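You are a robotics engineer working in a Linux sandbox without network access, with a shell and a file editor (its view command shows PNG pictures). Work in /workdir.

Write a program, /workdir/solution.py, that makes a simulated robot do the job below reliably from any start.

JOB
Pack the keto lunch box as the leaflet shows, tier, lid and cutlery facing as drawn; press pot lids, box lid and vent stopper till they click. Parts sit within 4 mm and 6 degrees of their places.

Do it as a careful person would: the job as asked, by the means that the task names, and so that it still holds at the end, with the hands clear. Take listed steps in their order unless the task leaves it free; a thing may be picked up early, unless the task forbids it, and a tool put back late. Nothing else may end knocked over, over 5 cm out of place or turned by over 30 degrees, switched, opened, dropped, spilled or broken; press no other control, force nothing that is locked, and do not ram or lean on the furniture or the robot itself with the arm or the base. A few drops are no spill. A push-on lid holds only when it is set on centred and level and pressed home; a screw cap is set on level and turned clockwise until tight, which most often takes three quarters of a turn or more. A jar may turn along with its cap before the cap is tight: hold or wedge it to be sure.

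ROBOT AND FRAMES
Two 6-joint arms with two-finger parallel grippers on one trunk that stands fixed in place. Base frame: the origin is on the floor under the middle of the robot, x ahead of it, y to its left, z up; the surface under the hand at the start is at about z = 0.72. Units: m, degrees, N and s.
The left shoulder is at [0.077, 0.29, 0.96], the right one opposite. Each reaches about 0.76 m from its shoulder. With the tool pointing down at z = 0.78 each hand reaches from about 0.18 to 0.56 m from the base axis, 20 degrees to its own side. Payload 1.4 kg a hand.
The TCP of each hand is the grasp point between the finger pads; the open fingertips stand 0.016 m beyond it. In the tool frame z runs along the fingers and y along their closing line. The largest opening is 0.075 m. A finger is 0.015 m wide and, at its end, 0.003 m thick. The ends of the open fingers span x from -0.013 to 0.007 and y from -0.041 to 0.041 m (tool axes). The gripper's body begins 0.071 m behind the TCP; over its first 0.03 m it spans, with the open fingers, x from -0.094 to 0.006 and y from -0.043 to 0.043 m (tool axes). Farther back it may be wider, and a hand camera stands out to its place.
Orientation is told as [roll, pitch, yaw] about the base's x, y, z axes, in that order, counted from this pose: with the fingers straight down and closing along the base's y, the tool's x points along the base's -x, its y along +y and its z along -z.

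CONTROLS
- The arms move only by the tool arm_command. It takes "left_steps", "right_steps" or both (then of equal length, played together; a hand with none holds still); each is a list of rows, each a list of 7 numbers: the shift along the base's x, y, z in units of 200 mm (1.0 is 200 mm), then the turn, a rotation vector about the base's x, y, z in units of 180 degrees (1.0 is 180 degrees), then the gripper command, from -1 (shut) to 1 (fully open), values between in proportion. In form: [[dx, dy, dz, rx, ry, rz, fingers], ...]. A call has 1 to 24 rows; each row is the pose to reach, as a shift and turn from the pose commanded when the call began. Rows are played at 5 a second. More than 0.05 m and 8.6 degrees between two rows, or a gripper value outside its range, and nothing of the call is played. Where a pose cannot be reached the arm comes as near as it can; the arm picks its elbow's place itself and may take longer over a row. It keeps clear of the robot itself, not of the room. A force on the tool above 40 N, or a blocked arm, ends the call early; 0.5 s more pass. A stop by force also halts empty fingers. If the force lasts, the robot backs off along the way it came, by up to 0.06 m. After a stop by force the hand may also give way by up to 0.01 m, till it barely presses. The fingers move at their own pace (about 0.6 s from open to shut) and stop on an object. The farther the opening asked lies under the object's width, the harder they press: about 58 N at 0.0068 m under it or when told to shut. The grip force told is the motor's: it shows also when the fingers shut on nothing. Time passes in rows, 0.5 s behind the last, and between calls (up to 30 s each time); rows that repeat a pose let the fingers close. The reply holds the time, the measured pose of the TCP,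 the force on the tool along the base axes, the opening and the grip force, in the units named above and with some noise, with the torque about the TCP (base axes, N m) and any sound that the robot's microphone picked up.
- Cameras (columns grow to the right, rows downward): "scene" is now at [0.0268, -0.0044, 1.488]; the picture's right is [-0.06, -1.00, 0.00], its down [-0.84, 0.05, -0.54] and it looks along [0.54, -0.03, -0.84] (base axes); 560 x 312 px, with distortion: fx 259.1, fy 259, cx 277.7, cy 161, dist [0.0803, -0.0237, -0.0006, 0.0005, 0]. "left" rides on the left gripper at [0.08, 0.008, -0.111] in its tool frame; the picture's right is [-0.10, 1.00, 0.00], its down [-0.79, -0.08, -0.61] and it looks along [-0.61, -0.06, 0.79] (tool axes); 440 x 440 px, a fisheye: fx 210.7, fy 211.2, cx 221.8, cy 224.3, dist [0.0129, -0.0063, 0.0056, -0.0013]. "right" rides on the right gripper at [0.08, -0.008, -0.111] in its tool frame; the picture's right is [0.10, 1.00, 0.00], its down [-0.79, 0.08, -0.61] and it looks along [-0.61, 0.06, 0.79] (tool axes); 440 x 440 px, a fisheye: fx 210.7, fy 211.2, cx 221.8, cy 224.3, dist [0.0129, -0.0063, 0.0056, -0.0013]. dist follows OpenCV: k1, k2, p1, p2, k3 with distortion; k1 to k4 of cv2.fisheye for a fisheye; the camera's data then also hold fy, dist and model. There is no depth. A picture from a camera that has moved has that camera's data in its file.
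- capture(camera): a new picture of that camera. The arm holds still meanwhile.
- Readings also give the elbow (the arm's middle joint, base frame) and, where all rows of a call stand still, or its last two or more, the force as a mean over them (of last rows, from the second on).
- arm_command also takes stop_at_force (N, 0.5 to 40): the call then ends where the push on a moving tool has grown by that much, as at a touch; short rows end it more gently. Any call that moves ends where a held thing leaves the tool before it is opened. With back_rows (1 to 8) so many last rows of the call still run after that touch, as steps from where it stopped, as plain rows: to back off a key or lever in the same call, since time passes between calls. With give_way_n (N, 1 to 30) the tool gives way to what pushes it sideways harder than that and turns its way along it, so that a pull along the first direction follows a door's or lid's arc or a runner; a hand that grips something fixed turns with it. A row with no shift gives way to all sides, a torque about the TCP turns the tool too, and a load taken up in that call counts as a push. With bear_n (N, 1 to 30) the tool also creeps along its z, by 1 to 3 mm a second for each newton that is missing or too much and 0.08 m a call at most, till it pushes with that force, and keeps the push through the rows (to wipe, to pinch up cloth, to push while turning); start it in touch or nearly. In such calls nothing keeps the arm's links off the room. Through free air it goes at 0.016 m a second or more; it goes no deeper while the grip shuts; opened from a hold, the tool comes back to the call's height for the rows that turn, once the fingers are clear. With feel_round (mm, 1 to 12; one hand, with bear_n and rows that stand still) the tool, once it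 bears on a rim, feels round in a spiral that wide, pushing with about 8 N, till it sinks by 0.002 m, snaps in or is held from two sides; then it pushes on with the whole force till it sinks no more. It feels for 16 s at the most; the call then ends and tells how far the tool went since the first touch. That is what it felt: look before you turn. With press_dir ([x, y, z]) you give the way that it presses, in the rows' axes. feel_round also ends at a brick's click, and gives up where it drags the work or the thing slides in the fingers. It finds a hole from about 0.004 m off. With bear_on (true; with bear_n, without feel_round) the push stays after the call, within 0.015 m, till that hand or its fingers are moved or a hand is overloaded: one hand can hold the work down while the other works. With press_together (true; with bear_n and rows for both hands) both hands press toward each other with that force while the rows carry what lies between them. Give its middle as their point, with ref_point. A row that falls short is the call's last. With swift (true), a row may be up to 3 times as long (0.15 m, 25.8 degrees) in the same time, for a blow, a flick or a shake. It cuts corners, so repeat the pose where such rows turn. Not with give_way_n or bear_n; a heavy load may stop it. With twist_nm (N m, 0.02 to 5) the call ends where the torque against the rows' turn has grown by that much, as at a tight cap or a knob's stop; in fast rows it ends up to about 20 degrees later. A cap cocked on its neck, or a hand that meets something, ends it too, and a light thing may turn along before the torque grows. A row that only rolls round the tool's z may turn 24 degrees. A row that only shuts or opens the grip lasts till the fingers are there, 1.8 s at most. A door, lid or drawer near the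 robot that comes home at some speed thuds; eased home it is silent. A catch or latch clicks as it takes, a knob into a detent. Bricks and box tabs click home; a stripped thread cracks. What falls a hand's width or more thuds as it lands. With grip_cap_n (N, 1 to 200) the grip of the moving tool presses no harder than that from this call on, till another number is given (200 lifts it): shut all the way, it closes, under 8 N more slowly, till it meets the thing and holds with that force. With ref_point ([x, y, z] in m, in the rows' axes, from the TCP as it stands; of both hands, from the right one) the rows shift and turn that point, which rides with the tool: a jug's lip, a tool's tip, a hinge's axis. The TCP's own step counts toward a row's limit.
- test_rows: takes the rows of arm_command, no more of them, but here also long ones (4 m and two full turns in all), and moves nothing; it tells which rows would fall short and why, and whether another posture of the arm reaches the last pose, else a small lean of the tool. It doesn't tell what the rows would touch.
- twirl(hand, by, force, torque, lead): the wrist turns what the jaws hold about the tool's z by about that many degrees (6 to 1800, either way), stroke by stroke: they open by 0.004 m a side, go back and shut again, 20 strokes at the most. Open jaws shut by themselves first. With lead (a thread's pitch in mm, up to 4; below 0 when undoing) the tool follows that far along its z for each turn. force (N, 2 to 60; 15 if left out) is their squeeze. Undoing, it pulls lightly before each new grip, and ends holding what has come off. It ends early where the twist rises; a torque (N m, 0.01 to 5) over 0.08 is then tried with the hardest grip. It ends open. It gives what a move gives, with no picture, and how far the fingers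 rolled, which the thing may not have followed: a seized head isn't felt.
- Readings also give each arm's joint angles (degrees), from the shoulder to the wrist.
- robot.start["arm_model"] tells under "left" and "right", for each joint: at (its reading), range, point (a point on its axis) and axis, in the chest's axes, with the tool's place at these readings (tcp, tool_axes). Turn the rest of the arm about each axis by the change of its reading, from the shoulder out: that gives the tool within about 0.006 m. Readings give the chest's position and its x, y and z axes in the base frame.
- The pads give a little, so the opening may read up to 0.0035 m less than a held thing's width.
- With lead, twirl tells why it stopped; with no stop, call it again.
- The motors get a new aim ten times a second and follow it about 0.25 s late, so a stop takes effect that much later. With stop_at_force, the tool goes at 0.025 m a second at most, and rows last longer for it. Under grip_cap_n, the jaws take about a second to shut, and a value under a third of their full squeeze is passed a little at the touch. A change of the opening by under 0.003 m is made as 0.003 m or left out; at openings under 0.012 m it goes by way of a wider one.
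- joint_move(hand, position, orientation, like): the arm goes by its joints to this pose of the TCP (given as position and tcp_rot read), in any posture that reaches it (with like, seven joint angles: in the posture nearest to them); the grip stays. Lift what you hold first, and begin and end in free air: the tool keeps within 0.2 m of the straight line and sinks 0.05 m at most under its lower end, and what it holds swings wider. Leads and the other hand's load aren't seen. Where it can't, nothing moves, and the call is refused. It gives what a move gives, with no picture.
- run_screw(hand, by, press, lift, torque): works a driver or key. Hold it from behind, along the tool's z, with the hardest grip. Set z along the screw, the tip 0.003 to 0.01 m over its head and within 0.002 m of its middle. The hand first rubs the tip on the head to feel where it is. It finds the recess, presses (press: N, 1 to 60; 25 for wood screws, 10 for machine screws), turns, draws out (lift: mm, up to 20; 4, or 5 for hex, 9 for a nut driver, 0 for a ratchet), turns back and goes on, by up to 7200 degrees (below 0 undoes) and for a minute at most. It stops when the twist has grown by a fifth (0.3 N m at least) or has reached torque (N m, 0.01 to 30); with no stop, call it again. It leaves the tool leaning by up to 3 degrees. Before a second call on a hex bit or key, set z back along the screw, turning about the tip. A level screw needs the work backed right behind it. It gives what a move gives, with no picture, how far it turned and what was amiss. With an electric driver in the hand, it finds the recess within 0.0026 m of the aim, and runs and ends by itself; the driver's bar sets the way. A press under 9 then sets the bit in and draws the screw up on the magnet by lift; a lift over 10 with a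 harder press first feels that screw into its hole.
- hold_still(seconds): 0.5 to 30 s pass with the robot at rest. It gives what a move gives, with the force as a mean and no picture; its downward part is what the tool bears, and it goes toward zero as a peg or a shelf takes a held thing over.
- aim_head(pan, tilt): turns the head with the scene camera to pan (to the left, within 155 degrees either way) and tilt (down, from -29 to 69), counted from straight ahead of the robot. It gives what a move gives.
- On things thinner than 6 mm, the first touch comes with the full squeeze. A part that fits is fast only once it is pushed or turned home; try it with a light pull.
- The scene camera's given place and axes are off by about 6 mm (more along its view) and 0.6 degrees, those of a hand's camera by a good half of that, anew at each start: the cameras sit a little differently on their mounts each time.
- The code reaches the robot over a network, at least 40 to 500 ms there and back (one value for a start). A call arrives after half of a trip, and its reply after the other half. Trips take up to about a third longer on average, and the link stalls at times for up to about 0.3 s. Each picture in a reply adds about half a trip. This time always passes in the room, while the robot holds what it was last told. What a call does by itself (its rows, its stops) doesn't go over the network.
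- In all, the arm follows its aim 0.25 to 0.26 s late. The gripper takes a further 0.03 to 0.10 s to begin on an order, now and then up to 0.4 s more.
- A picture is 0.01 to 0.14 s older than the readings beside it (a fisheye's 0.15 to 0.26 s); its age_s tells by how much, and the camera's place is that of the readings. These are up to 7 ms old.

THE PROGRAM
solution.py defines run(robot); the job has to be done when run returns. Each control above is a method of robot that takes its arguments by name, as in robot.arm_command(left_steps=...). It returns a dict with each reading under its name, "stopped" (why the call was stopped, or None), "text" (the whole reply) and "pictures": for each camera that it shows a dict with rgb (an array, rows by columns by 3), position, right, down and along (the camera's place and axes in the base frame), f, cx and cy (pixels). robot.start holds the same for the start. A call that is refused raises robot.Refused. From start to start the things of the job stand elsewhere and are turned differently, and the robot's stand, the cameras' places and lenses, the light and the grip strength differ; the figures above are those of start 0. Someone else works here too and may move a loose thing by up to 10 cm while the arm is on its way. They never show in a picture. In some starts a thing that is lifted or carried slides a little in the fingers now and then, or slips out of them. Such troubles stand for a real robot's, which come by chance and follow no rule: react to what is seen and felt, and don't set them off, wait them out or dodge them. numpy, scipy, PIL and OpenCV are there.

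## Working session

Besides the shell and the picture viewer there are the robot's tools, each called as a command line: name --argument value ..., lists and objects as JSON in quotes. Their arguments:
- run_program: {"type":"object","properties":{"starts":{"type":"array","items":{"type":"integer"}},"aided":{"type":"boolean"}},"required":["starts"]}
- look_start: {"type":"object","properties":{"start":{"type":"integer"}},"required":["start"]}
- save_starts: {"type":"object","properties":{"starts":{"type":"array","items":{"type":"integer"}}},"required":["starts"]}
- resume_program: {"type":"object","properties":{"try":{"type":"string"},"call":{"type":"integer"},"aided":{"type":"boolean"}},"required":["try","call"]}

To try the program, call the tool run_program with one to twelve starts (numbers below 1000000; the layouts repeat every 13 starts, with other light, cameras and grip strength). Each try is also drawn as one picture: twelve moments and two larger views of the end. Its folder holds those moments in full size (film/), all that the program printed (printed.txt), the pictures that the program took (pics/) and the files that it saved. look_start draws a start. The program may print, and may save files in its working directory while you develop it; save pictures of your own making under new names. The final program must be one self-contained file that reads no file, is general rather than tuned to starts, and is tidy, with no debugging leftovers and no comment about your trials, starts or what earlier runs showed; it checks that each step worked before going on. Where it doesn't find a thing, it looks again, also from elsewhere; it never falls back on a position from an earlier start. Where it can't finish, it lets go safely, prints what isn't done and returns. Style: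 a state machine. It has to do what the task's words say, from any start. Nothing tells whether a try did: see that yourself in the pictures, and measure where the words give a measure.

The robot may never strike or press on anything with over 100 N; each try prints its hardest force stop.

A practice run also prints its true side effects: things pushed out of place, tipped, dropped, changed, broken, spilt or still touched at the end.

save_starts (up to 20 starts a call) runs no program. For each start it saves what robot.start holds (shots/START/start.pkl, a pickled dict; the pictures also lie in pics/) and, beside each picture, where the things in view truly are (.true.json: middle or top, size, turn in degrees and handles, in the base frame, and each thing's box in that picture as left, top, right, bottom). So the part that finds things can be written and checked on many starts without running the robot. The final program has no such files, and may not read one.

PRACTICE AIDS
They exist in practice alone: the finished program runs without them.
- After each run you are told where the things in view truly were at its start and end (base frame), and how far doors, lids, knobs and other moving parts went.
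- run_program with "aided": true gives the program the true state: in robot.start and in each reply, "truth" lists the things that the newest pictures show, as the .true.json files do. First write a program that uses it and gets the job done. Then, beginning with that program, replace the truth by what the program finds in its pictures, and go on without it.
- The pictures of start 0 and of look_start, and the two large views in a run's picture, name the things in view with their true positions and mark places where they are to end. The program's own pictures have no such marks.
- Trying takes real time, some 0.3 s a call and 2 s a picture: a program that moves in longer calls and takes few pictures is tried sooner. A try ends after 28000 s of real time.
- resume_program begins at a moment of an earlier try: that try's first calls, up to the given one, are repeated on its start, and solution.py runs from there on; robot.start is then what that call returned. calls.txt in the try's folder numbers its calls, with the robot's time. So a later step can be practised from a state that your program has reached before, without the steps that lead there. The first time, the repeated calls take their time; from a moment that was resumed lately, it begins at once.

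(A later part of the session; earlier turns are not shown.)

```bash
cd /workdir/dev; cat kin.py ex_base.py p1_geom.py p2_shape.py p3_parts.py p4_vision.py
```

```text
import numpy as np
from scipy.spatial.transform import Rotation as Rot
R0=np.diag([-1.,1.,-1.])
def rv(v): return Rot.from_rotvec(v).as_matrix()
def logR(R): return Rot.from_matrix(R).as_rotvec()
def rpy(r): return Rot.from_euler('xyz',r,degrees=True).as_matrix()@R0
def tool(yaw,tilt=0,roll=0):
    """fingers lean forward by tilt in the direction yaw"""
    return Rot.from_euler('xyz',[roll,-tilt,yaw],degrees=True).as_matrix()@R0
class Kin:
    def __init__(s,m,chest=(0,0,0.96)):
        s.at=np.radians(m['at']); s.lim=np.radians(m['range']); s.pt=np.array(m['point'])+chest; s.ax=np.array(m['axis'],float)
        s.J=[0,1,3,4,5,6]
        for j in s.J: s.ax[j]/=np.linalg.norm(s.ax[j])
        s.p=np.array(m['tcp'])+chest; u,_,v=np.linalg.svd(np.array(m['tool_axes']).T); s.R=u@v
    def fk(s,q,jac=False):
        R=np.eye(3);t=np.zeros(3);A=[];P=[]
        for j in s.J:
            A.append(R@s.ax[j]);P.append(R@s.pt[j]+t)
            r=rv(s.ax[j]*(q[j]-s.at[j])); t=R@(s.pt[j]-r@s.pt[j])+t; R=R@r
        p=R@s.p+t; R=R@s.R
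        if not jac: return p,R
        A=np.array(A);P=np.array(P)
        return p,R,np.vstack([np.cross(A,p-P).T,A.T]),P,A
    def ik(s,p,R,q0=None):
        q=np.array(s.at if q0 is None else q0,float)
        for i in range(100):
            pp,RR,J,_,_=s.fk(q,True)
            e=np.r_[p-pp,0.25*logR(R@RR.T)]
            if np.linalg.norm(e)<1e-5: break
            J=J.copy();J[3:]*=0.25
            d=J.T@np.linalg.solve(J@J.T+1e-5*np.eye(6),e)
            d*=min(1,0.3/np.abs(d).max())
            q[s.J]+=d; q=np.clip(q,s.lim[:,0],s.lim[:,1])
        return q,np.linalg.norm(e)
import pickle
class X:
    def __init__(s,robot):
        s.r=robot; s.last=robot.start; s.n=0
        s.K={h:Kin(robot.start['arm_model'][h]) for h in ['left','right']}
        s.cmd={h:s.pose(h) for h in s.K}; s.g={h:1. for h in s.K}
    def pose(s,h): return np.array(s.last[h+'_position']),rpy(s.last[h+'_tcp_rot'])
    def go(s,h,p,R,g=None,speed=0.04,hold=0,**kw):
        p=np.array(p,float)
        if g is not None: s.g[h]=g
        p0,Ra=s.cmd[h]; w=logR(R@Ra.T)
        n=max(1,int(np.ceil(max(np.linalg.norm(p-p0)/speed,np.degrees(np.linalg.norm(w))/8))))
        way=[(p0+(p-p0)*i/n,rv(w*i/n)@Ra) for i in range(1,n+1)]+[(p,R)]*hold
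        while way:
            part,way=way[:24],way[24:]
            pc,Rc=s.cmd[h]
            rows=[[*((a-pc)/.2),*(logR(b@Rc.T)/np.pi),s.g[h]] for a,b in part]
            rows=[[float(x) for x in r] for r in rows]
            s.last=s.r.arm_command(**{h+'_steps':rows},**kw); s.cmd[h]=part[-1]
            if s.last['stopped']:
                print('STOP',s.last['stopped']); s.cmd[h]=s.pose(h); break
        pp,RR=s.pose(h)
        print(h,'t',s.last['t'],'to',p.round(4),'err mm',((pp-p)*1e3).round(1),'deg',np.degrees(logR(RR@R.T)).round(1),'F',s.last[h+'_force'],'w',s.last[h+'_gripper_width'],list(s.last.get('pictures',{}) or []))
        return s.last
    def snap(s,cam,name):
        r=s.r.capture(camera=cam)
        pickle.dump(r,open(f'{name}.pkl','wb'))
        return r
    def goj(s,h,p,R,g=None,hold=1):
        K=s.K[h]
        if g is not None: s.g[h]=g
        q0,_=K.ik(*s.cmd[h],np.radians(s.last[h+'_joint angles'])); q1,e=K.ik(np.array(p,float),R,q0)
        if e>1e-4 or q1[3]<0.2: print('unreachable',h,p); return False
        n=1
        while True:
            way=[K.fk(q0+(q1-q0)*i/n) for i in range(n+1)]
            if all(np.linalg.norm(a[0]-b[0])<.04 and np.linalg.norm(logR(a[1]@b[1].T))<.135 for a,b in zip(way,way[1:])): break
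            n+=1
        way=way[1:]+way[-1:]*hold
        while way:
            part,way=way[:24],way[24:]; pc,Rc=s.cmd[h]
            s.last=s.r.arm_command(**{h+'_steps':[[float(v) for v in [*((a-pc)/.2),*(logR(b@Rc.T)/np.pi),s.g[h]]] for a,b in part]}); s.cmd[h]=part[-1]
            if s.last['stopped'] or 'out of reach' in s.last['text']:
                print('STOP',h,p,s.last['stopped'],[l for l in s.last['text'].split('\n') if 'reach' in l]); s.cmd[h]=s.pose(h); return False
        s.qc=q1
        return True
    def shot(s,cam,tag):
        if not hasattr(s,'shots'): s.shots=[]
        s.last=s.r.hold_still(seconds=0.5)
        r=s.r.capture(camera=cam)
        s.shots.append(dict(tag=tag,cam=cam,pic=r['pictures'][cam],truth=r.get('truth'),qc=getattr(s,'qc',None),read={k:v for k,v in s.last.items() if k not in('text','truth','pictures')}))
    def save(s): pickle.dump((s.r.start,s.shots),open('shots.pkl','wb'))
"""Packs the keto lunch box."""
import cv2
import numpy as np
from scipy.spatial import ConvexHull
from scipy.spatial.transform import Rotation

MM = 0.001
DEG = np.pi / 180
X, Y, Z = np.eye(3)


# ---------------------------------------------------------------- poses

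def rot(vector):
    """Rotation matrix of a rotation vector."""
    return cv2.Rodrigues(np.asarray(vector, float))[0]


def rotvec(matrix):
    return Rotation.from_matrix(matrix[:3, :3]).as_rotvec()


def pose(position=(0, 0, 0), rotation=None, yaw=0.0):
    T = np.eye(4)
    T[:3, :3] = rot(Z * yaw * DEG) if rotation is None else rotation
    T[:3, 3] = position
    return T


def inv(T):
    return pose(-T[:3, :3].T @ T[:3, 3], T[:3, :3].T)


def apply(T, points):
    return np.asarray(points, float) @ T[:3, :3].T + T[:3, 3]


def twist(d):
    """The pose of a small shift d[:3] and turn d[3:]."""
    return pose(d[:3], rot(d[3:]))


def untwist(T):
    return np.r_[T[:3, 3], rotvec(T)]


def shifted(T, shift):
    return pose(T[:3, 3] + shift, T[:3, :3])


def yaw_of(T):
    return np.arctan2(T[1, 0], T[0, 0]) / DEG


def tilt_of(T):
    return np.arccos(np.clip(T[2, 2], -1, 1)) / DEG


def wrap(angle, period=360):
    return (angle + period / 2) % period - period / 2


def unit(v):
    return v / (np.linalg.norm(v, axis=-1, keepdims=True) + 1e-12)


def dot(a, b):
    return (a * b).sum(-1)


def tool(yaw, lean=0.0, roll=0.0):
    """Tool axes with the fingers down, their tips leaning by `lean` toward the heading `yaw`."""
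    turn = Rotation.from_euler("xyz", [roll, -lean, yaw], degrees=True).as_matrix()
    return turn @ np.diag([-1.0, 1.0, -1.0])


# ---------------------------------------------------------------- shapes

class Shape:
    """A thing's edges, for fitting it to pictures, and the convex solids with which it hides others."""

    def __init__(self, colour, step=5 * MM):
        self.colour, self.step = colour, step
        self.edges = np.zeros((0, 15))  # point, tangent, the two faces' normals, radius, inner, crease
        self.rounds = np.zeros((0, 4))  # radius, height and normal of a turned surface
        self.solids = []
        self.corners = np.zeros((0, 3))

    def add(self, points, tangent, first, second, radius=0.0, inner=False, crease=False):
        points = np.asarray(points, float)
        columns = [np.broadcast_to(v, points.shape) for v in (points, tangent, first, second)]
        flags = np.broadcast_to([radius, inner, crease], points.shape)
        self.edges = np.vstack([self.edges, np.hstack(columns + [flags])])
        return self

    def spread(self, length):
        count = max(1, int(round(length / self.step)))
        return (np.arange(count) + 0.5) / count

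    def line(self, a, b, first, second, **kind):
        a, b = np.array(a, float), np.array(b, float)
        points = a + self.spread(np.linalg.norm(b - a))[:, None] * (b - a)
        return self.add(points, unit(b - a), first, second, **kind)

    def solid(self, points):
        points = np.asarray(points, float)
        planes = np.unique(ConvexHull(points).equations.round(6), axis=0)
        middle = (points.min(0) + points.max(0)) / 2
        self.solids.append((planes, middle, np.linalg.norm(points - middle, axis=1).max()))
        self.corners = np.vstack([self.corners, points])
        return self

    def outline(self, sx, sy, corner):
        """Points and outward normals round a rectangle with rounded corners."""
        points, normals = [], []
        for k in range(4):
            out, along = rot(Z * k * np.pi / 2).T[:2]
            a, b = ((sx, sy) if k % 2 == 0 else (sy, sx)) / np.array(2.0) - corner
            if b > MM:
                for t in self.spread(2 * b):
                    points.append(out * (a + corner) + along * b * (2 * t - 1))
                    normals.append(out)
            if corner > MM:
                for t in self.spread(corner * np.pi / 2) * np.pi / 2:
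                    normals.append(out * np.cos(t) + along * np.sin(t))
                    points.append(out * a + along * b + corner * normals[-1])
        return np.array(points), np.array(normals)

    def loop(self, sx, sy, corner, z, at=(0, 0), up=1, out=1, radius=0.0, slope=0.0, **kind):
        """The edge between a level face (looking up or down) and a wall (looking out or in)."""
        points, normals = self.outline(sx, sy, corner)
        wall = unit(out * normals + slope * Z)
        points = points + [*at, z] - radius * (wall + up * Z)
        return self.add(points, np.cross(Z, normals), up * Z, wall, radius, **kind)

    def ring(self, radius, z, **kind):
        return self.loop(2 * radius, 2 * radius, radius, z, **kind)

    def posts(self, sx, sy, corner, z0, z1, at=(0, 0), **kind):
        for i in (-1, 1):
            for j in (-1, 1):
                foot = at[0] + i * (sx / 2 - corner), at[1] + j * (sy / 2 - corner)
                self.line([*foot, z0], [*foot, z1], i * X, j * Y, radius=corner, **kind)
        return self

    def slab(self, sx, sy, z0, z1, at=(0, 0), cut=0.0):
        plan = [(i * (sx / 2 - a), j * (sy / 2 - b)) for i in (-1, 1) for j in (-1, 1) for a, b in ((0, cut), (cut, 0))]
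        return self.solid([(at[0] + x, at[1] + y, z) for x, y in plan for z in (z0, z1)])

    def block(self, sx, sy, z0, z1, at=(0, 0), corner=0.0, bevel=0.0, foot=True, inner=False, crease=False):
        self.loop(sx, sy, corner, z1, at, radius=bevel, inner=inner, crease=crease)
        if foot:
            self.loop(sx, sy, corner, z0, at, up=-1, radius=bevel, inner=inner)
        self.posts(sx, sy, corner, z0 + bevel, z1 - bevel, at, inner=inner)
        return self.slab(sx, sy, z0, z1, at, cut=0.6 * corner)

    def walls(self, sx, sy, wall, z0, z1):
        for side in (-1, 1):
            self.slab(wall, sy - 2 * wall, z0, z1, (side * (sx - wall) / 2, 0))
            self.slab(sx - 2 * wall, wall, z0, z1, (0, side * (sy - wall) / 2))
        return self

    def turned(self, profile):
        """A surface of revolution through the (radius, height) pairs, from the foot up."""
        profile = np.array(profile, float)
        for a, b in zip(profile, profile[1:]):
            normal = unit(np.array([b[1] - a[1], a[0] - b[0]]))
            rows = [np.r_[a + t * (b - a), normal] for t in self.spread(np.linalg.norm(b - a))]
            self.rounds = np.vstack([self.rounds, rows])
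        rough = profile[::max(1, len(profile) // 5)].tolist() + profile[-1:].tolist()
        angles = np.arange(12) * np.pi / 6
        return self.solid([(r * np.cos(t), r * np.sin(t), z) for r, z in rough for t in angles])

    def contour(self, eye):
        """Points and tangents of the edges that show from `eye`, the way out of the thing at each,
        and whether the thing's own colour lies on both sides."""
        E = self.edges
        point, tangent, first, second, radius = E[:, :3], E[:, 3:6], E[:, 6:9], E[:, 9:12], E[:, 12:13]
        view = eye - point
        view -= dot(view, tangent)[:, None] * tangent
        faces = np.c_[dot(view, first), dot(view, second)] > radius
        rim = faces[:, 0] != faces[:, 1]
        across = np.cross(tangent, unit(view))
        across *= np.sign(dot(across, first + second))[:, None]
        out = np.where(rim[:, None], unit(across + view * radius / dot(view, view)[:, None]), unit(first + second))
        keep = rim | (faces.all(1) & (E[:, 14] > 0))
        found = [(point + radius * out, tangent, across, (E[:, 13] > 0) | ~rim, keep)]
        r, z, nr, nz = self.rounds.T
        cosine = (nr * r + nz * (z - eye[2])) / (nr * np.hypot(*eye[:2]) + 1e-12)
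        for side in (-1, 1):
            angle = np.arctan2(eye[1], eye[0]) + side * np.arccos(np.clip(cosine, -1, 1))
            c, s = np.cos(angle), np.sin(angle)
            point, normal = np.c_[r * c, r * s, z], np.c_[nr * c, nr * s, nz]
            found.append((point, unit(np.cross(normal, eye - point)), normal, r < 0, abs(cosine) < 1))
        return [np.concatenate(column) for column in zip(*found)]

    def hides(self, eye, points, margin=0.0):
        """Which of the points lie behind this shape, grown by `margin`."""
        hidden = np.zeros(len(points), bool)
        rays = points - eye
        lengths = dot(rays, rays)
        for planes, middle, reach in self.solids:
            nearest = np.clip(rays @ (middle - eye) / lengths, 0, 1)[:, None] * rays + eye - middle
            near = np.flatnonzero((dot(nearest, nearest) < (reach + max(0, 2 * margin)) ** 2) & ~hidden)
            if len(near):
                rate = rays[near] @ planes[:, :3].T
                when = (margin - planes[:, 3] - planes[:, :3] @ eye) / np.where(abs(rate) < 1e-12, 1e-12, rate)
                enter = np.where(rate <= -1e-12, when, 0).max(1)
                hidden[near] = enter < np.where(rate > -1e-12, when, 1).min(1).clip(max=1)
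        return hidden


COLOURS = {name: chroma(np.array(rgb, float)) for name, rgb in dict(
    teal=(22, 100, 100), yellow=(230, 195, 30), lime=(150, 180, 50), orange=(225, 110, 35), red=(180, 28, 30),
    blue=(65, 145, 215), egg=(200, 140, 85), white=(195, 190, 175), grey=(80, 80, 80), purple=(80, 35, 100),
    pink=(150, 50, 75), ochre=(125, 100, 20), black=(45, 43, 40)).items()}


# ---------------------------------------------------------------- pictures

def chroma(rgb):
    """Two coordinates of hue and saturation and a weak one of brightness."""
    total = rgb.sum(-1) + 20.0
    return np.stack([(rgb[..., 0] - rgb[..., 1]) / total, (rgb[..., 1] - rgb[..., 2]) / total,
                     0.1 * np.log(total)], -1)


class Picture:
    def __init__(self, data):
        self.data = data
        self.fisheye = data["model"] == "fisheye"
        self.focal = np.array([data["f"], data["fy"]], float)
        self.centre = np.array([data["cx"], data["cy"]], float)
        self.dist = np.array(data["dist"], float)
        u, _, v = np.linalg.svd(np.array([data["right"], data["down"], data["along"]]).T)
        self.camera = pose(data["position"], u @ v)
        self.rgb = np.asarray(data["rgb"], np.float32)

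    def project(self, points):
        """Pixels of points given in the camera's frame."""
        k = self.dist
        if self.fisheye:
            r = np.hypot(points[..., 0], points[..., 1])[..., None] + 1e-12
            t = np.arctan2(r, points[..., 2:]).clip(max=1.4)
            flat = points[..., :2] / r * t * (1 + t**2 * (k[0] + t**2 * (k[1] + t**2 * (k[2] + t**2 * k[3]))))
        else:
            flat = (points[..., :2] / points[..., 2:].clip(min=1e-3)).clip(-1.5, 1.5)
            r2 = dot(flat, flat)[..., None]
            flat = (flat * (1 + r2 * (k[0] + r2 * (k[1] + r2 * k[4])) + 2 * (flat @ k[[3, 2]])[..., None])
                    + r2 * k[[3, 2]])
        return flat * self.focal + self.centre

    def slopes(self, points):
        pixels = self.project(points)
        return pixels, np.stack([self.project(points + 1e-5 * axis) - pixels for axis in (X, Y, Z)], -1) * 1e5

    def shows(self, pixels):
        """Whether pixels lie in the picture and, in a hand's picture, off the gripper's body."""
        inside = ((pixels > 3) & (pixels < np.array(self.rgb.shape[1::-1]) - 4)).all(-1)
        if self.fisheye:
            inside &= (np.linalg.norm(pixels - 220, axis=-1) < 222) & (pixels[..., 1] < 400)
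            inside &= (pixels[..., 1] < 285) | (abs(pixels[..., 0] - 222) > 125)
        return inside

    def sample(self, pixels):
        pixels = pixels.astype(np.float32)
        return cv2.remap(self.rgb, pixels[..., 0], pixels[..., 1], cv2.INTER_CUBIC, borderMode=cv2.BORDER_REPLICATE)

    def edge_scores(self, pixels, normals, colours, inner, reach):
        """How much each offset along the normals looks like the edge of a thing of the given colour."""
        offsets = np.arange(-reach - 3, reach + 3.1, 0.5)
        lines = pixels[:, None] + offsets[:, None] * normals[:, None]
        aside = (normals[:, ::-1] * [1, -1])[:, None]
        rgb = (self.sample(lines - 1.2 * aside) + self.sample(lines) + self.sample(lines + 1.2 * aside)).clip(0) / 3
        step = np.linalg.norm(rgb[:, 7:-5] + rgb[:, 8:-4] - rgb[:, 5:-7] - rgb[:, 4:-8], axis=-1) / 3
        contrast = step / (0.02 * rgb[:, 6:-6].sum(-1) + 4)
        unlike = np.linalg.norm(chroma(rgb) - colours[:, None], axis=-1)
        within, beyond = unlike[:, 2:-10], unlike[:, 10:-2]
        own = 1 / (1 + (within / 0.13) ** 4)
        gate = np.where(inner[:, None], 0.5 * own / (1 + (beyond / 0.13) ** 4),
                        own * (0.1 + np.clip((beyond - within) / 0.06, -0.1, 0.9)))
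        a, b, c = step[:, :-2], step[:, 1:-1], step[:, 2:]
        score = ((b >= a) & (b > c)) * (gate * contrast**2 / (0.25 + contrast**2))[:, 1:-1]
        place = offsets[7:-7] + 0.25 * ((c - a) / (2 * b - a - c + 1e-6)).clip(-1, 1)
        best = np.argsort(-score, axis=1)[:, :5]
        return np.take_along_axis(place, best, 1), np.take_along_axis(score, best, 1)
```

```bash
cd /workdir/dev; cat dims.py lib.py fit0.py t5.py vw.py
```

```text
D=dict(bx=.246,by=.156,bz=.066,bc=.008,bw=.003,bf=.003,bring=.022,bringw=.003,bringz=.006,bpu=.08,bpv=.035,
 brail1=.052,brail2=.108,brailz=.006,braill=.12,bslot=.04,bgap=.0025,brib=.003,bribd=.005,bribz=.05,
 tx=.246,ty=.156,tz=.048,tz0=.004,tc=.008,tw=.003,tf=.007,tring=.02,tringw=.003,tringz=.01,tpu=.07,
 lx=.246,ly=.156,lz=.008,lz0=.004,lc=.008,lhx=.06,lhy=.014,lhz=.024,lvu=.102,lvr=.009,lvi=.006,lvz=.014,
 cx=.066,cy=.136,cz=.012,chy=.034,chr=.016,cfx=.04,cfy=.006,cfz=.048,
 ix=.05,iy=.135,iz=.018,ic=.004,ib=.002,
 pr0=.019,pr1=.022,pz=.04,pri=.0195, kr=.024,kz=.008, chr0=.022,chz=.019,chb=.003,
 er=.0215,ez=.056,ee=.025, ur0=.018,ur1=.026,uz=.028, sr=.0105,sz=.012,sz0=.005,
 dx=.148,dy=.003,dz=.055,dtx=.04,dtz=.06,
 rx=.226,ry=.40,rc=.008,mx=.16,my=.295,qx=.27,qy=.37,trz=.008)
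def build(D):
    g=type('G',(),D); S={}
    s=Shape('teal').loop(g.bx,g.by,g.bc,g.bz).loop(g.bx,g.by,g.bc,0,up=-1).posts(g.bx,g.by,g.bc,0.003,g.bz)
    s.loop(g.bx-2*g.bw,g.by-2*g.bw,g.bc-g.bw,g.bz,out=-1,inner=True).walls(g.bx,g.by,g.bw,0,g.bz)
    S['box']=s
    s=Shape('white').loop(g.tx,g.ty,g.tc,g.tz).loop(g.tx,g.ty,g.tc,g.tz0,up=-1).posts(g.tx,g.ty,g.tc,g.tz0,g.tz).walls(g.tx,g.ty,g.tw,g.tz0,g.tz)
    S['tier']=s
    S['lid']=Shape('teal').block(g.lx,g.ly,g.lz0,g.lz,corner=g.lc)
    s=Shape('yellow',4*MM).block(g.cx,g.cy,0,g.cz).block(g.cfx,g.cfy,g.cz,g.cfz,foot=False)
    for k in (-1,1): s.ring(g.chr,g.cz,at=(0,k*g.chy),out=-1)
    S['cradle']=s
    S['ice']=Shape('blue',4*MM).block(g.ix,g.iy,0,g.iz,corner=g.ic,bevel=g.ib)
    sl=(g.pr0-g.pr1)/g.pz
    S['pot']=Shape('white',3*MM).ring(g.pr1,g.pz,slope=sl).ring(g.pr0,0,up=-1,slope=sl).turned([(g.pr0,0),(g.pr1,g.pz)])
    S['cap']=Shape('orange',3*MM).ring(g.kr,g.kz).ring(g.kr,0,up=-1).turned([(g.kr,0),(g.kr,g.kz)])
    S['cheese']=Shape('red',3*MM).loop(2*g.chr0,2*g.chr0,g.chr0,g.chz,radius=g.chb).loop(2*g.chr0,2*g.chr0,g.chr0,0,up=-1,radius=g.chb).turned([(g.chr0,g.chb),(g.chr0,g.chz-g.chb)])
    t=np.linspace(0.25,np.pi,30)
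    S['egg']=Shape('egg',3*MM).turned(np.c_[g.er*np.sin(t),g.ee-np.cos(t)*np.where(t<np.pi/2,g.ee,g.ez-g.ee)])
    sl=(g.ur0-g.ur1)/g.uz
    for c in ['purple','pink','ochre']: S[c]=Shape(c,3*MM).ring(g.ur1,g.uz,slope=sl).ring(g.ur0,0,up=-1,slope=sl).turned([(g.ur0,0),(g.ur1,g.uz)])
    S['stopper']=Shape('yellow',2*MM).ring(g.sr,g.sz).ring(g.sr,g.sz0,up=-1).turned([(g.sr,g.sz0),(g.sr,g.sz)])
    S['divider']=Shape('lime',4*MM).block(g.dx,g.dy,0,g.dz).block(g.dtx,g.dy,g.dz,g.dtz,foot=False)
    for n,a,b in [('rtray',g.rx,g.ry),('mtray',g.mx,g.my),('ltray',g.qx,g.qy)]: S[n]=Shape('grey',8*MM).block(a,b,0,g.trz,corner=g.rc)
    return S
import pickle,os,sys
for _f in ['p1_geom','p2_shape','p4_vision','p3_parts','dims']:
    exec(open(os.path.dirname(os.path.abspath(__file__))+'/'+_f+'.py').read())
np.set_printoptions(precision=2,suppress=True,linewidth=200)
from lib import *
def finger_shape(side):
    s=Shape('black'); s.solid([(x,side*y,z) for x,y,z in [(.006,0,.016),(-.002,0,.016),(.005,.003,.015),(.006,0,-.065),(.005,.025,-.065),(.004,.025,-.048),(-.065,0,-.07),(-.065,.024,-.07)]]); return s
FING={k:finger_shape(k) for k in (-1,1)}
def tcp_of(read,h): return pose(read[h+'_position'],Rotation.from_euler('xyz',read[h+'_tcp_rot'],degrees=True).as_matrix()@np.diag([-1.,1,-1]))
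def contours(pic,C,objs,S,fingers):
    """objs: list of (shape name, pose); returns per-point arrays"""
    out=[]
    for i,(n,T) in enumerate(objs):
        P,t,o,inner,keep=S[n].contour(apply(inv(T),C[:3,3]))
        idx=np.flatnonzero(keep); M=inv(C)@T; Pc=apply(M,P[idx]); ok=pic.shows(pic.project(Pc))&(Pc[:,2]>0.02); idx=idx[ok]
        out.append((np.full(len(idx),i),idx,P[idx],Pc[ok],t[idx]@M[:3,:3].T,o[idx]@M[:3,:3].T,inner[idx],np.tile(COLOURS[S[n].colour],(len(idx),1))))
    who,idx,P,Pc,t,o,inner,col=[np.concatenate(c) for c in zip(*out)]
    Q=Pc-unit(Pc)*0.002+o*0.0007; hid=np.zeros(len(Q),bool)
    for n,T in objs:
        M=inv(T)@C; hid|=S[n].hides(M[:3,3],apply(M,Q),-0.0003)
    for sh,M in fingers: hid|=sh.hides(M[:3,3],apply(M,Q),0.005)
    who,idx,P,Pc,t,o,inner,col=[a[~hid] for a in (who,idx,P,Pc,t,o,inner,col)]
    uv,J=pic.slopes(Pc); tt=np.einsum('nij,nj->ni',J,t); n=unit(tt[:,::-1]*[1,-1]); n*=np.where(dot(n,np.einsum('nij,nj->ni',J,o))<0,-1,1)[:,None]
    return dict(who=who,idx=idx,P=P,Pc=Pc,uv=uv,n=n,g=np.einsum('ni,nij->nj',n,J),inner=inner,col=col)
def soft(place,score,pred,sig,out=0.08):
    w=score*np.exp(-0.5*((place-pred[:,None])/sig)**2); W=w.sum(1)
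    return (w*place).sum(1)/(W+1e-9),W/(W+out)
def fitcam(pic,C,objs,S,fingers,sched=((28,(14,10,7,5)),(10,(5,3.5,2.5)),(5,(2,1.5,1,1)))):
    for reach,sigs in sched:
        c=contours(pic,C,objs,S,fingers); place,score=pic.edge_scores(c['uv'],c['n'],c['col'],c['inner'],reach)
        A=-np.c_[c['g'],np.cross(c['Pc'],c['g'])]; d=np.zeros(6)
        for sig in sigs:
            for _ in range(3):
                m,w=soft(place,score,A@d,sig); w=w/sig**2
                d=np.linalg.solve(A.T@(A*w[:,None])+np.diag([1/.005**2]*3+[1/.03**2]*3),A.T@(w*m))
        C=C@twist(d)
    c['m']=m;c['w']=w*sig**2;c['res']=m-A@d
    return C,c
def draw(pic,c,s=2):
    im=cv2.resize(pic.rgb[...,::-1].clip(0,255).astype(np.uint8),None,fx=s,fy=s,interpolation=cv2.INTER_CUBIC)
    for p,w in zip(c['uv'],c['w']): cv2.circle(im,tuple(int(v) for v in ((p+.5)*s-.5)*16),12,(0,255,0) if w>.5 else (0,0,255),-1,cv2.LINE_AA,4)
    return im
def fingers_of(s):
    h=s['cam']; M=inv(tcp_of(s['read'],h))@Picture(s['pic']).camera; w=s['read'][h+'_gripper_width']
    return [(FING[k],pose([0,-k*w/2,0])@M) for k in (-1,1)]
def world(run):
    tier={0:(.549,.213,-5),1:(.566,.215,-9),5:(.579,.209,4)}[run]; z=.728
    Tt=pose([*tier[:2],z],yaw=tier[2])
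    O=[('box',pose([.612,-.045,.72],yaw=90)),('tier',Tt),('lid',Tt@pose([0,.18,0])),('cradle',pose([.474,-.28,z])),('ice',pose([.475,-.442,z])),
       ('pot',pose([.56,-.394,z])),('pot',pose([.56,-.47,z])),('egg',pose([.56,-.242,z+.002])),('egg',pose([.56,-.318,z+.002])),('cheese',pose([.637,-.242,z])),('cheese',pose([.637,-.318,z])),
       ('cap',pose([.637,-.394,z])),('cap',pose([.637,-.47,z])),('purple',pose([.475,-.56,z])),('pink',pose([.555,-.56,z])),('ochre',pose([.635,-.56,z])),
       ('divider',pose([.446,.002,z],yaw=90)),('divider',pose([.486,.002,z],yaw=90)),('stopper',pose([.468,-.136,z])),
       ('rtray',pose([.552,-.395,.72])),('mtray',pose([.443,-.05,.72])),('ltray',Tt@pose([0,.09,-.008]))]
    return O
if __name__=='__main__':
    import time
    S=build(D); st,sh=pickle.load(open('../runs/008_start0/shots.pkl','rb')); O=world(0); ims=[]
    for i in [5,8,12,35,40,45]:
        s=sh[i]; pic=Picture(s['pic']); t=time.time(); C,c=fitcam(pic,pic.camera,O,S,fingers_of(s))
        d=untwist(inv(pic.camera)@C); print(s['cam'],len(c['w']),c['w'].mean(),d[:3]*1e3,d[3:]/DEG,time.time()-t)
        ims.append(draw(pic,c)[100:720])
    cv2.imwrite('../v/a.png',np.vstack([np.hstack(ims[i:i+2]) for i in (0,2,4)]))
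from fit0 import *
from kin import Kin
from scipy.optimize import least_squares
views,worlds,D,L=pickle.load(open('ba1.pkl','rb'))
st,_=pickle.load(open('../runs/008_start0/shots.pkl','rb'))
for run in [0,1,5]:
  st,_=pickle.load(open(f'../runs/008_start{run}/shots.pkl','rb'))
  for h in ['right','left']:
    K=Kin(st['arm_model'][h]); V=[v for v in views if v['run']==run and v['cam']==h and v['c']['w'].sum()>150]
    rows=[];A=[];Q=[]
    for v in V:
        Tr=tcp_of(v['read'],h); M=inv(Tr)@Picture(v['pic']).camera; Tt=v['C']@inv(M)
        q,_=K.ik(Tr[:3,3],Tr[:3,:3],np.radians(v['read'][h+'_joint angles']))
        qt,_=K.ik(Tt[:3,3],Tt[:3,:3],q)
        rows.append(np.r_[np.degrees(qt-q)[K.J],(Tt[:3,3]-Tr[:3,3])*1e3]); Q.append(np.r_[np.degrees(q)[K.J],np.degrees(q-v['qc'])[K.J]])
    rows=np.array(rows);Q=np.array(Q)
    print(run,h,len(V),'mean',rows.mean(0),'sd',rows.std(0))
    if run==0 and h=='right':
        for a,b in zip(rows,Q): print('  ',' '.join(f'{x:5.1f}' for x in a),'|',' '.join(f'{x:4.0f}' for x in b[:6]),'|',' '.join(f'{x:4.1f}' for x in b[6:]))
import pickle,cv2,numpy as np
def load(path):
    r=pickle.load(open(path,'rb')); return list(r['pictures'].values())[0]
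def project(c,P):
    d=np.asarray(P,float)-c['position']
    x,y,z=d@c['right'],d@c['down'],d@c['along']
    k=c['dist']
    if c['model']=='fisheye':
        r=np.hypot(x,y)+1e-12; t=np.arctan2(r,z); td=t*(1+k[0]*t**2+k[1]*t**4+k[2]*t**6+k[3]*t**8)
        return np.stack([c['cx']+c['f']*td*x/r,c['cy']+c['fy']*td*y/r],-1)
    x=x/z;y=y/z;r2=x*x+y*y;s=1+k[0]*r2+k[1]*r2**2+k[4]*r2**3
    return np.stack([c['cx']+c['f']*(x*s+2*k[2]*x*y+k[3]*(r2+2*x*x)),c['cy']+c['fy']*(y*s+k[2]*(r2+2*y*y)+2*k[3]*x*y)],-1)
def plane(c,o,u,v,w,h,res):
    a,b=np.meshgrid(np.arange(int(w/res))*res,np.arange(int(h/res))*res)
    P=np.array(o)+a[...,None]*np.array(u)+b[...,None]*np.array(v)
    m=project(c,P).astype(np.float32)
    return cv2.remap(np.ascontiguousarray(c['rgb'][...,::-1]),m[...,0],m[...,1],cv2.INTER_CUBIC)
```

View /workdir/start0/pics/000_scene.png

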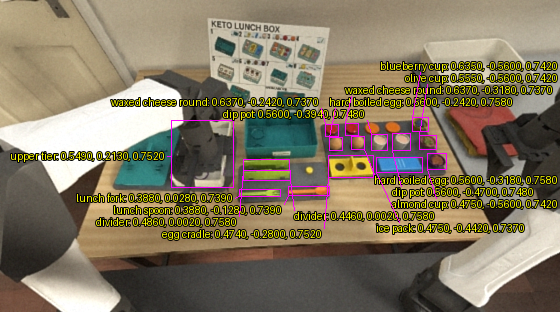

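```bash
cd /workdir; cat dev/ba.py; cat dev/ex5.py; ls runs/003_start0 runs/003_start0/pics runs/005_start0 runs/005_start0/pics; cat shots/0/pics/*scene*.true.json | head -80
```

```text
from fit0 import *
import time
def lens(pic,k):
    d=pic.data; pic.focal=np.array([d['f'],d['fy']])*(1+k[0]); pic.centre=np.array([d['cx'],d['cy']])+k[1:3]; pic.dist=np.array(d['dist'],float); pic.dist[0]+=k[3]
def ba(views,worlds,D,build,fixed,sched,objsig,LENS=None,dsig=0.003):
    """views: dict(pic,C,run,cam,fingers); worlds: run->list (name,T)"""
    keys=[k for k in D if k not in fixed]; ix={}; n=0
    def alloc(k,m):
        nonlocal n; ix[k]=np.arange(n,n+m); n+=m
    alloc('D',len(keys))
    for r,O in worlds.items():
        for i in range(len(O)): alloc((r,i),6)
    LENS={} if LENS is None else LENS
    for v in views:
        if (v['run'],v['cam']) not in ix: alloc((v['run'],v['cam']),5); LENS.setdefault((v['run'],v['cam']),np.zeros(5))
    for i in range(len(views)): alloc(i,6)
    O0={r:[T.copy() for _,T in O] for r,O in worlds.items()}
    for reach,sigs in sched:
        S=build(D); dS={}
        for j,k in enumerate(keys):
            S2=build(dict(D,**{k:D[k]+1e-6}))
            for nm in S:
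                a,b=S[nm],S2[nm]
                if a.edges.shape==b.edges.shape and a.rounds.shape==b.rounds.shape and not(np.array_equal(a.edges,b.edges) and np.array_equal(a.rounds,b.rounds)): dS.setdefault(nm,[]).append((j,b))
        data=[]
        for vi,v in enumerate(views):
            pic,C,O=v['pic'],v['C'],worlds[v['run']]; k=LENS[v['run'],v['cam']]; lens(pic,k)
            c=contours(pic,C,O,S,v['fingers']); N=len(c['who'])
            place,score=pic.edge_scores(c['uv'],c['n'],c['col'],c['inner'],reach)
            br=pic.sample(np.stack([c['uv']-2*c['n'],c['uv']+2*c['n']],1)).clip(1).sum(-1); con=(br[:,0]-br[:,1])/br.sum(1)
            place=place-(k[4]*con)[:,None]
            AD=np.zeros((N,len(keys))); AO=np.zeros((N,6*len(O)))
            for i,(nm,T) in enumerate(O):
                m=c['who']==i
                if not m.any(): continue
                M=inv(C)@T; g=c['g'][m]@M[:3,:3]; AO[m,6*i:6*i+6]=np.c_[g,np.cross(c['P'][m],g)]
                eye=apply(inv(T),C[:3,3])
                for j,b in dS.get(nm,[]): AD[m,j]+=np.clip(dot(b.contour(eye)[0][c['idx'][m]]-c['P'][m],g)*1e6,-5e3,5e3)
            AL=[]
            for j in range(4):
                lens(pic,k+np.eye(5)[j]*1e-4); AL.append(dot(pic.project(c['Pc'])-c['uv'],c['n'])*1e4)
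            lens(pic,k)
            A=np.c_[AD,AO,np.array(AL).T,con,-c['g'],-np.cross(c['Pc'],c['g'])]
            cols=np.r_[ix['D'],np.concatenate([ix[v['run'],i] for i in range(len(O))]),ix[v['run'],v['cam']],ix[vi]]
            near=np.clip(0.25/np.linalg.norm(c['Pc'],axis=1),0,1)**2
            data.append((A.astype(np.float32),cols,place,score,near)); v['c']=c
        P=np.zeros(n); x0=np.zeros(n); P[ix['D']]=1/dsig**2
        for r,O in worlds.items():
            for i,(nm,T) in enumerate(O): P[ix[r,i]]=1/np.array(objsig(nm))**2; x0[ix[r,i]]=untwist(inv(T)@O0[r][i])
        for k in LENS:
            if k in ix: P[ix[k]]=1/np.array([.01,2,2,.01,1])**2; x0[ix[k]]=-LENS[k]
        for i in range(len(views)): P[ix[i]]=[1/.005**2]*3+[1/.03**2]*3
        x=np.zeros(n)
        for sig in sigs:
            H=np.diag(P); b=P*x0; tot=[0,0,0]
            for v,(A,cols,place,score,near) in zip(views,data):
                pr=A@x[cols]; m,w=soft(place,score,pr,sig); v['c']['w']=w; v['c']['res']=m-pr
                tot=np.add(tot,[w.sum(),(w*(m-pr)**2).sum(),len(w)])
                Aw=A*(0.3*w*near/sig**2)[:,None]; H[np.ix_(cols,cols)]+=A.T@Aw; b[cols]+=Aw.T@m
            x=np.linalg.solve(H,b)
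        print('reach',reach,'inl %.2f rms %.2f'%(tot[0]/tot[2],(tot[1]/tot[0])**.5),flush=True)
        for j,k in enumerate(keys): D[k]+=x[j]
        for r,O in worlds.items():
            for i,(nm,T) in enumerate(O): O[i]=(nm,T@twist(x[ix[r,i]]))
        for k in LENS:
            if k in ix: LENS[k]=LENS[k]+x[ix[k]]
        for i,v in enumerate(views): v['C']=v['C']@twist(x[ix[i]])
    sd=np.sqrt(np.diag(np.linalg.inv(H)))
    print(' '.join(f'{k}={D[k]*1e3:.1f}({sd[j]*1e3:.1f})' for j,k in enumerate(keys) if sd[j]<0.8*dsig))
    return LENS
def objsig(nm):
    if nm in('box','lid','cap','stopper','rtray','mtray','ltray'): return [.02,.02,1e-5,1e-4,1e-4,.03]
    if nm=='divider': return [.002,.002,2e-4,.1,1e-3,.01]
    if nm=='tier': return [3e-4,3e-4,1e-5,1e-4,1e-4,.005]
    return [3e-4,3e-4,1e-5 if nm!='egg' else 3e-4,1e-4,1e-4,.002]
if __name__=='__main__':
    D.update(mx=.15,rx=.225,qx=.26,qy=.36)
    S=build(D); views=[]; worlds={}
    for run in [0,1,5]:
        st,sh=pickle.load(open(f'../runs/008_start{run}/shots.pkl','rb')); worlds[run]=world(run)
        worlds[run][2]=('lid',worlds[run][2][1]@pose([0,.004,0]))
        for s in sh:
            if s['tag']!='tour': continue
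            pic=Picture(s['pic']); f=fingers_of(s); C,c=fitcam(pic,pic.camera,worlds[run],S,f)
            views.append(dict(pic=pic,C=C,run=run,cam=s['cam'],fingers=f,read=s['read'],qc=s['qc']))
    L=ba(views,worlds,D,build,['tx','ty','trz'],[(12,(6,5,4,3,3)),(8,(4,3,2.5,2,2)),(6,(2.5,2,1.5,1.5)),(4,(1.5,1,1,.8)),(3,(1,.8,.7,.7))],objsig)
    for k,v in L.items(): print(k,v*[100,1,1,100,1])
    for r,O in worlds.items(): print(r,'; '.join(f'{n} {T[0,3]*1e3:.1f} {T[1,3]*1e3:.1f} {T[2,3]*1e3:.1f} y{yaw_of(T):.1f} t{tilt_of(T):.1f}' for n,T in O))
    print('lid in tier',[untwist(inv(O[1][1])@O[2][1])*1e3 for O in worlds.values()],[untwist(inv(O[1][1])@O[-1][1])*1e3 for O in worlds.values()])
    for v in views: v['pic']=v['pic'].data
    pickle.dump((views,worlds,D,L),open('ba1.pkl','wb'))
def run(robot):
    x=X(robot); rng=np.random.default_rng(1)
    x.goj('left',[0.28,0.45,0.98],tool(0,0)); x.shot('scene','scene')
    for h,sg in [('left',1),('right',-1)]:
        x.goj(h,[0.33,0.33*sg,0.9],tool(0,-5))
        for g in [1,0.3,-0.4,-1]:
            x.goj(h,[0.33,0.33*sg,0.9],tool(0,-5),g=g,hold=4); x.shot(h,'fingers')
        x.goj(h,[0.33,0.33*sg,0.9],tool(0,-5),g=1,hold=2)
        n=0
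        while n<(22 if h=='left' else 30):
            if h=='left': p=[rng.uniform(.42,.64),rng.uniform(-.05,.45),rng.uniform(.84,.9)]
            else: p=[rng.uniform(.40,.62),rng.uniform(-.55,.02),rng.uniform(.84,.9)]
            R=tool(rng.uniform(-90,90),rng.uniform(-5,35))
            q,e=x.K[h].ik(np.array(p),R)
            if e>1e-4 or q[3]<0.35 or abs(q[4])>1.48 or abs(q[6])>1.95: continue
            x.goj(h,p,R); x.shot(h,'tour'); n+=1
        x.goj(h,[0.28,0.45*sg,0.98],tool(0,0))
    x.save()
runs/003_start0:
calls.txt
film
film.png
l0.pkl
l1.pkl
l10.pkl
l11.pkl
l12.pkl
l13.pkl
l14.pkl
l15.pkl
l16.pkl
l2.pkl
l3.pkl
l4.pkl
l5.pkl
l6.pkl
l7.pkl
l8.pkl
l9.pkl
pics
printed.txt
r0.pkl
r1.pkl
r2.pkl
r3.pkl
r4.pkl
r5.pkl
r6.pkl
r7.pkl
scene0.pkl
solution.py

runs/003_start0/pics:
000_left.json
000_left.png
000_right.json
000_right.png
000_scene.json
000_scene.png
002_scene.json
002_scene.png
006_left.json
006_left.png
008_left.json
008_left.png
010_left.json
010_left.png
012_left.json
012_left.png
015_left.json
015_left.png
017_left.json
017_left.png
019_left.json
019_left.png
021_left.json
021_left.png
024_left.json
024_left.png
026_left.json
026_left.png
028_left.json
028_left.png
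031_left.json
031_left.png
033_left.json
033_left.png
035_left.json
035_left.png
038_left.json
038_left.png
040_left.json
040_left.png
042_left.json
042_left.png
046_right.json
046_right.png
048_right.json
048_right.png
051_right.json
051_right.png
053_right.json
053_right.png
055_right.json
055_right.png
058_right.json
058_right.png
060_right.json
060_right.png
062_right.json
062_right.png

runs/005_start0:
calls.txt
film
film.png
pics
printed.txt
r0.pkl
r1.pkl
r2.pkl
r3.pkl
r4.pkl
s1.pkl
s2.pkl
s3.pkl
solution.py

runs/005_start0/pics:
000_left.json
000_left.png
000_right.json
000_right.png
000_scene.json
000_scene.png
005_right.json
005_right.png
007_right.json
007_right.png
010_right.json
010_right.png
012_right.json
012_right.png
013_scene.json
013_scene.png
017_right.json
017_right.png
018_scene.json
018_scene.png
024_scene.json
024_scene.png
{"time_s": 0.0, "things": [{"name": "upper tier", "centre": [0.549, 0.213, 0.752], "size": [0.246, 0.156, 0.048], "yaw": -5.0, "tilt": 0, "foot_top_z": [0.728, 0.776], "box": [171, 120, 233, 187]}, {"name": "dip pot", "centre": [0.56, -0.394, 0.748], "size": [0.044, 0.044, 0.04], "yaw": -90.0, "tilt": 0, "foot_top_z": [0.728, 0.768], "box": [371, 134, 387, 150]}, {"name": "hard boiled egg", "centre": [0.56, -0.242, 0.758], "size": [0.043, 0.043, 0.056], "yaw": -90.0, "tilt": 0, "foot_top_z": [0.73, 0.786], "box": [329, 137, 342, 150]}, {"name": "hard boiled egg", "centre": [0.56, -0.318, 0.758], "size": [0.043, 0.043, 0.056], "yaw": -90.0, "tilt": 0, "foot_top_z": [0.73, 0.786], "box": [351, 136, 364, 149]}, {"name": "dip pot", "centre": [0.56, -0.47, 0.748], "size": [0.044, 0.044, 0.04], "yaw": -90.0, "tilt": 0, "foot_top_z": [0.728, 0.768], "box": [392, 133, 410, 150]}, {"name": "waxed cheese round", "centre": [0.637, -0.242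, 0.737], "size": [0.044, 0.044, 0.019], "yaw": -90.0, "tilt": 0, "foot_top_z": [0.728, 0.747], "box": [325, 124, 338, 136]}, {"name": "waxed cheese round", "centre": [0.637, -0.318, 0.737], "size": [0.044, 0.044, 0.019], "yaw": -90.0, "tilt": 0, "foot_top_z": [0.728, 0.747], "box": [345, 123, 358, 135]}, {"name": "almond cup", "centre": [0.475, -0.56, 0.742], "size": [0.052, 0.052, 0.028], "yaw": -90.0, "tilt": 0, "foot_top_z": [0.728, 0.756], "box": [427, 153, 446, 169]}, {"name": "lunch fork", "centre": [0.388, 0.028, 0.739], "size": [0.13, 0.024, 0.008], "yaw": -90.0, "tilt": 0, "foot_top_z": [0.735, 0.743], "box": [239, 189, 280, 196]}, {"name": "lunch spoon", "centre": [0.388, -0.128, 0.739], "size": [0.13, 0.029, 0.008], "yaw": -90.0, "tilt": 0, "foot_top_z": [0.735, 0.743], "box": [288, 186, 329, 195]}, {"name": "divider", "centre": [0.446, 0.002, 0.758], "size": [0.148, 0.003, 0.06], "yaw": -90.0, "tilt": 3, "foot_top_z": [0.728, 0.788], "box": [243, 170, 290, 180]}, {"name": "divider", "centre": [0.486, 0.002, 0.758], "size": [0.148, 0.003, 0.06], "yaw": -90.0, "tilt": 3, "foot_top_z": [0.728, 0.788], "box": [243, 159, 289, 170]}, {"name": "ice pack", "centre": [0.475, -0.442, 0.737], "size": [0.05, 0.135, 0.018], "yaw": 0.0, "tilt": 0, "foot_top_z": [0.728, 0.746], "box": [376, 157, 422, 172]}, {"name": "egg cradle", "centre": [0.474, -0.28, 0.752], "size": [0.066, 0.136, 0.048], "yaw": 0.0, "tilt": 0, "foot_top_z": [0.728, 0.776], "box": [328, 155, 373, 177]}, {"name": "olive cup", "centre": [0.555, -0.56, 0.742], "size": [0.052, 0.052, 0.028], "yaw": -90.0, "tilt": 0, "foot_top_z": [0.728, 0.756], "box": [419, 135, 436, 149]}, {"name": "blueberry cup", "centre": [0.635, -0.56, 0.742], "size": [0.052, 0.052, 0.028], "yaw": -90.0, "tilt": 0, "foot_top_z": [0.728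, 0.756], "box": [412, 117, 428, 131]}]}
```

```bash
cd /workdir; python3 -c "
import cv2,numpy as np,glob
fs=sorted(glob.glob('runs/005_start0/pics/0[01]*_right.png'))[1:]
print(fs)
ims=[cv2.resize(cv2.imread(f)[::-1,::-1][60:420],None,fx=1.5,fy=1.5,interpolation=cv2.INTER_CUBIC) for f in fs]
ims.append(ims[0]*0)
cv2.imwrite('v/a.png',np.vstack([np.hstack(ims[:3]),np.hstack(ims[3:6])]))
fs=sorted(glob.glob('runs/003_start0/pics/0[2-6]*_*t.png'))[2:]
print(fs)
ims=[cv2.imread(f)[::-1,::-1][60:420] for f in fs]
cv2.imwrite('v/b.png',np.vstack([np.hstack(ims[i:i+4]) for i in (0,4,8,12)]))
"
```

```text
['runs/005_start0/pics/005_right.png', 'runs/005_start0/pics/007_right.png', 'runs/005_start0/pics/010_right.png', 'runs/005_start0/pics/012_right.png', 'runs/005_start0/pics/017_right.png']
['runs/003_start0/pics/026_left.png', 'runs/003_start0/pics/028_left.png', 'runs/003_start0/pics/031_left.png', 'runs/003_start0/pics/033_left.png', 'runs/003_start0/pics/035_left.png', 'runs/003_start0/pics/038_left.png', 'runs/003_start0/pics/040_left.png', 'runs/003_start0/pics/042_left.png', 'runs/003_start0/pics/046_right.png', 'runs/003_start0/pics/048_right.png', 'runs/003_start0/pics/051_right.png', 'runs/003_start0/pics/053_right.png', 'runs/003_start0/pics/055_right.png', 'runs/003_start0/pics/058_right.png', 'runs/003_start0/pics/060_right.png', 'runs/003_start0/pics/062_right.png']
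```

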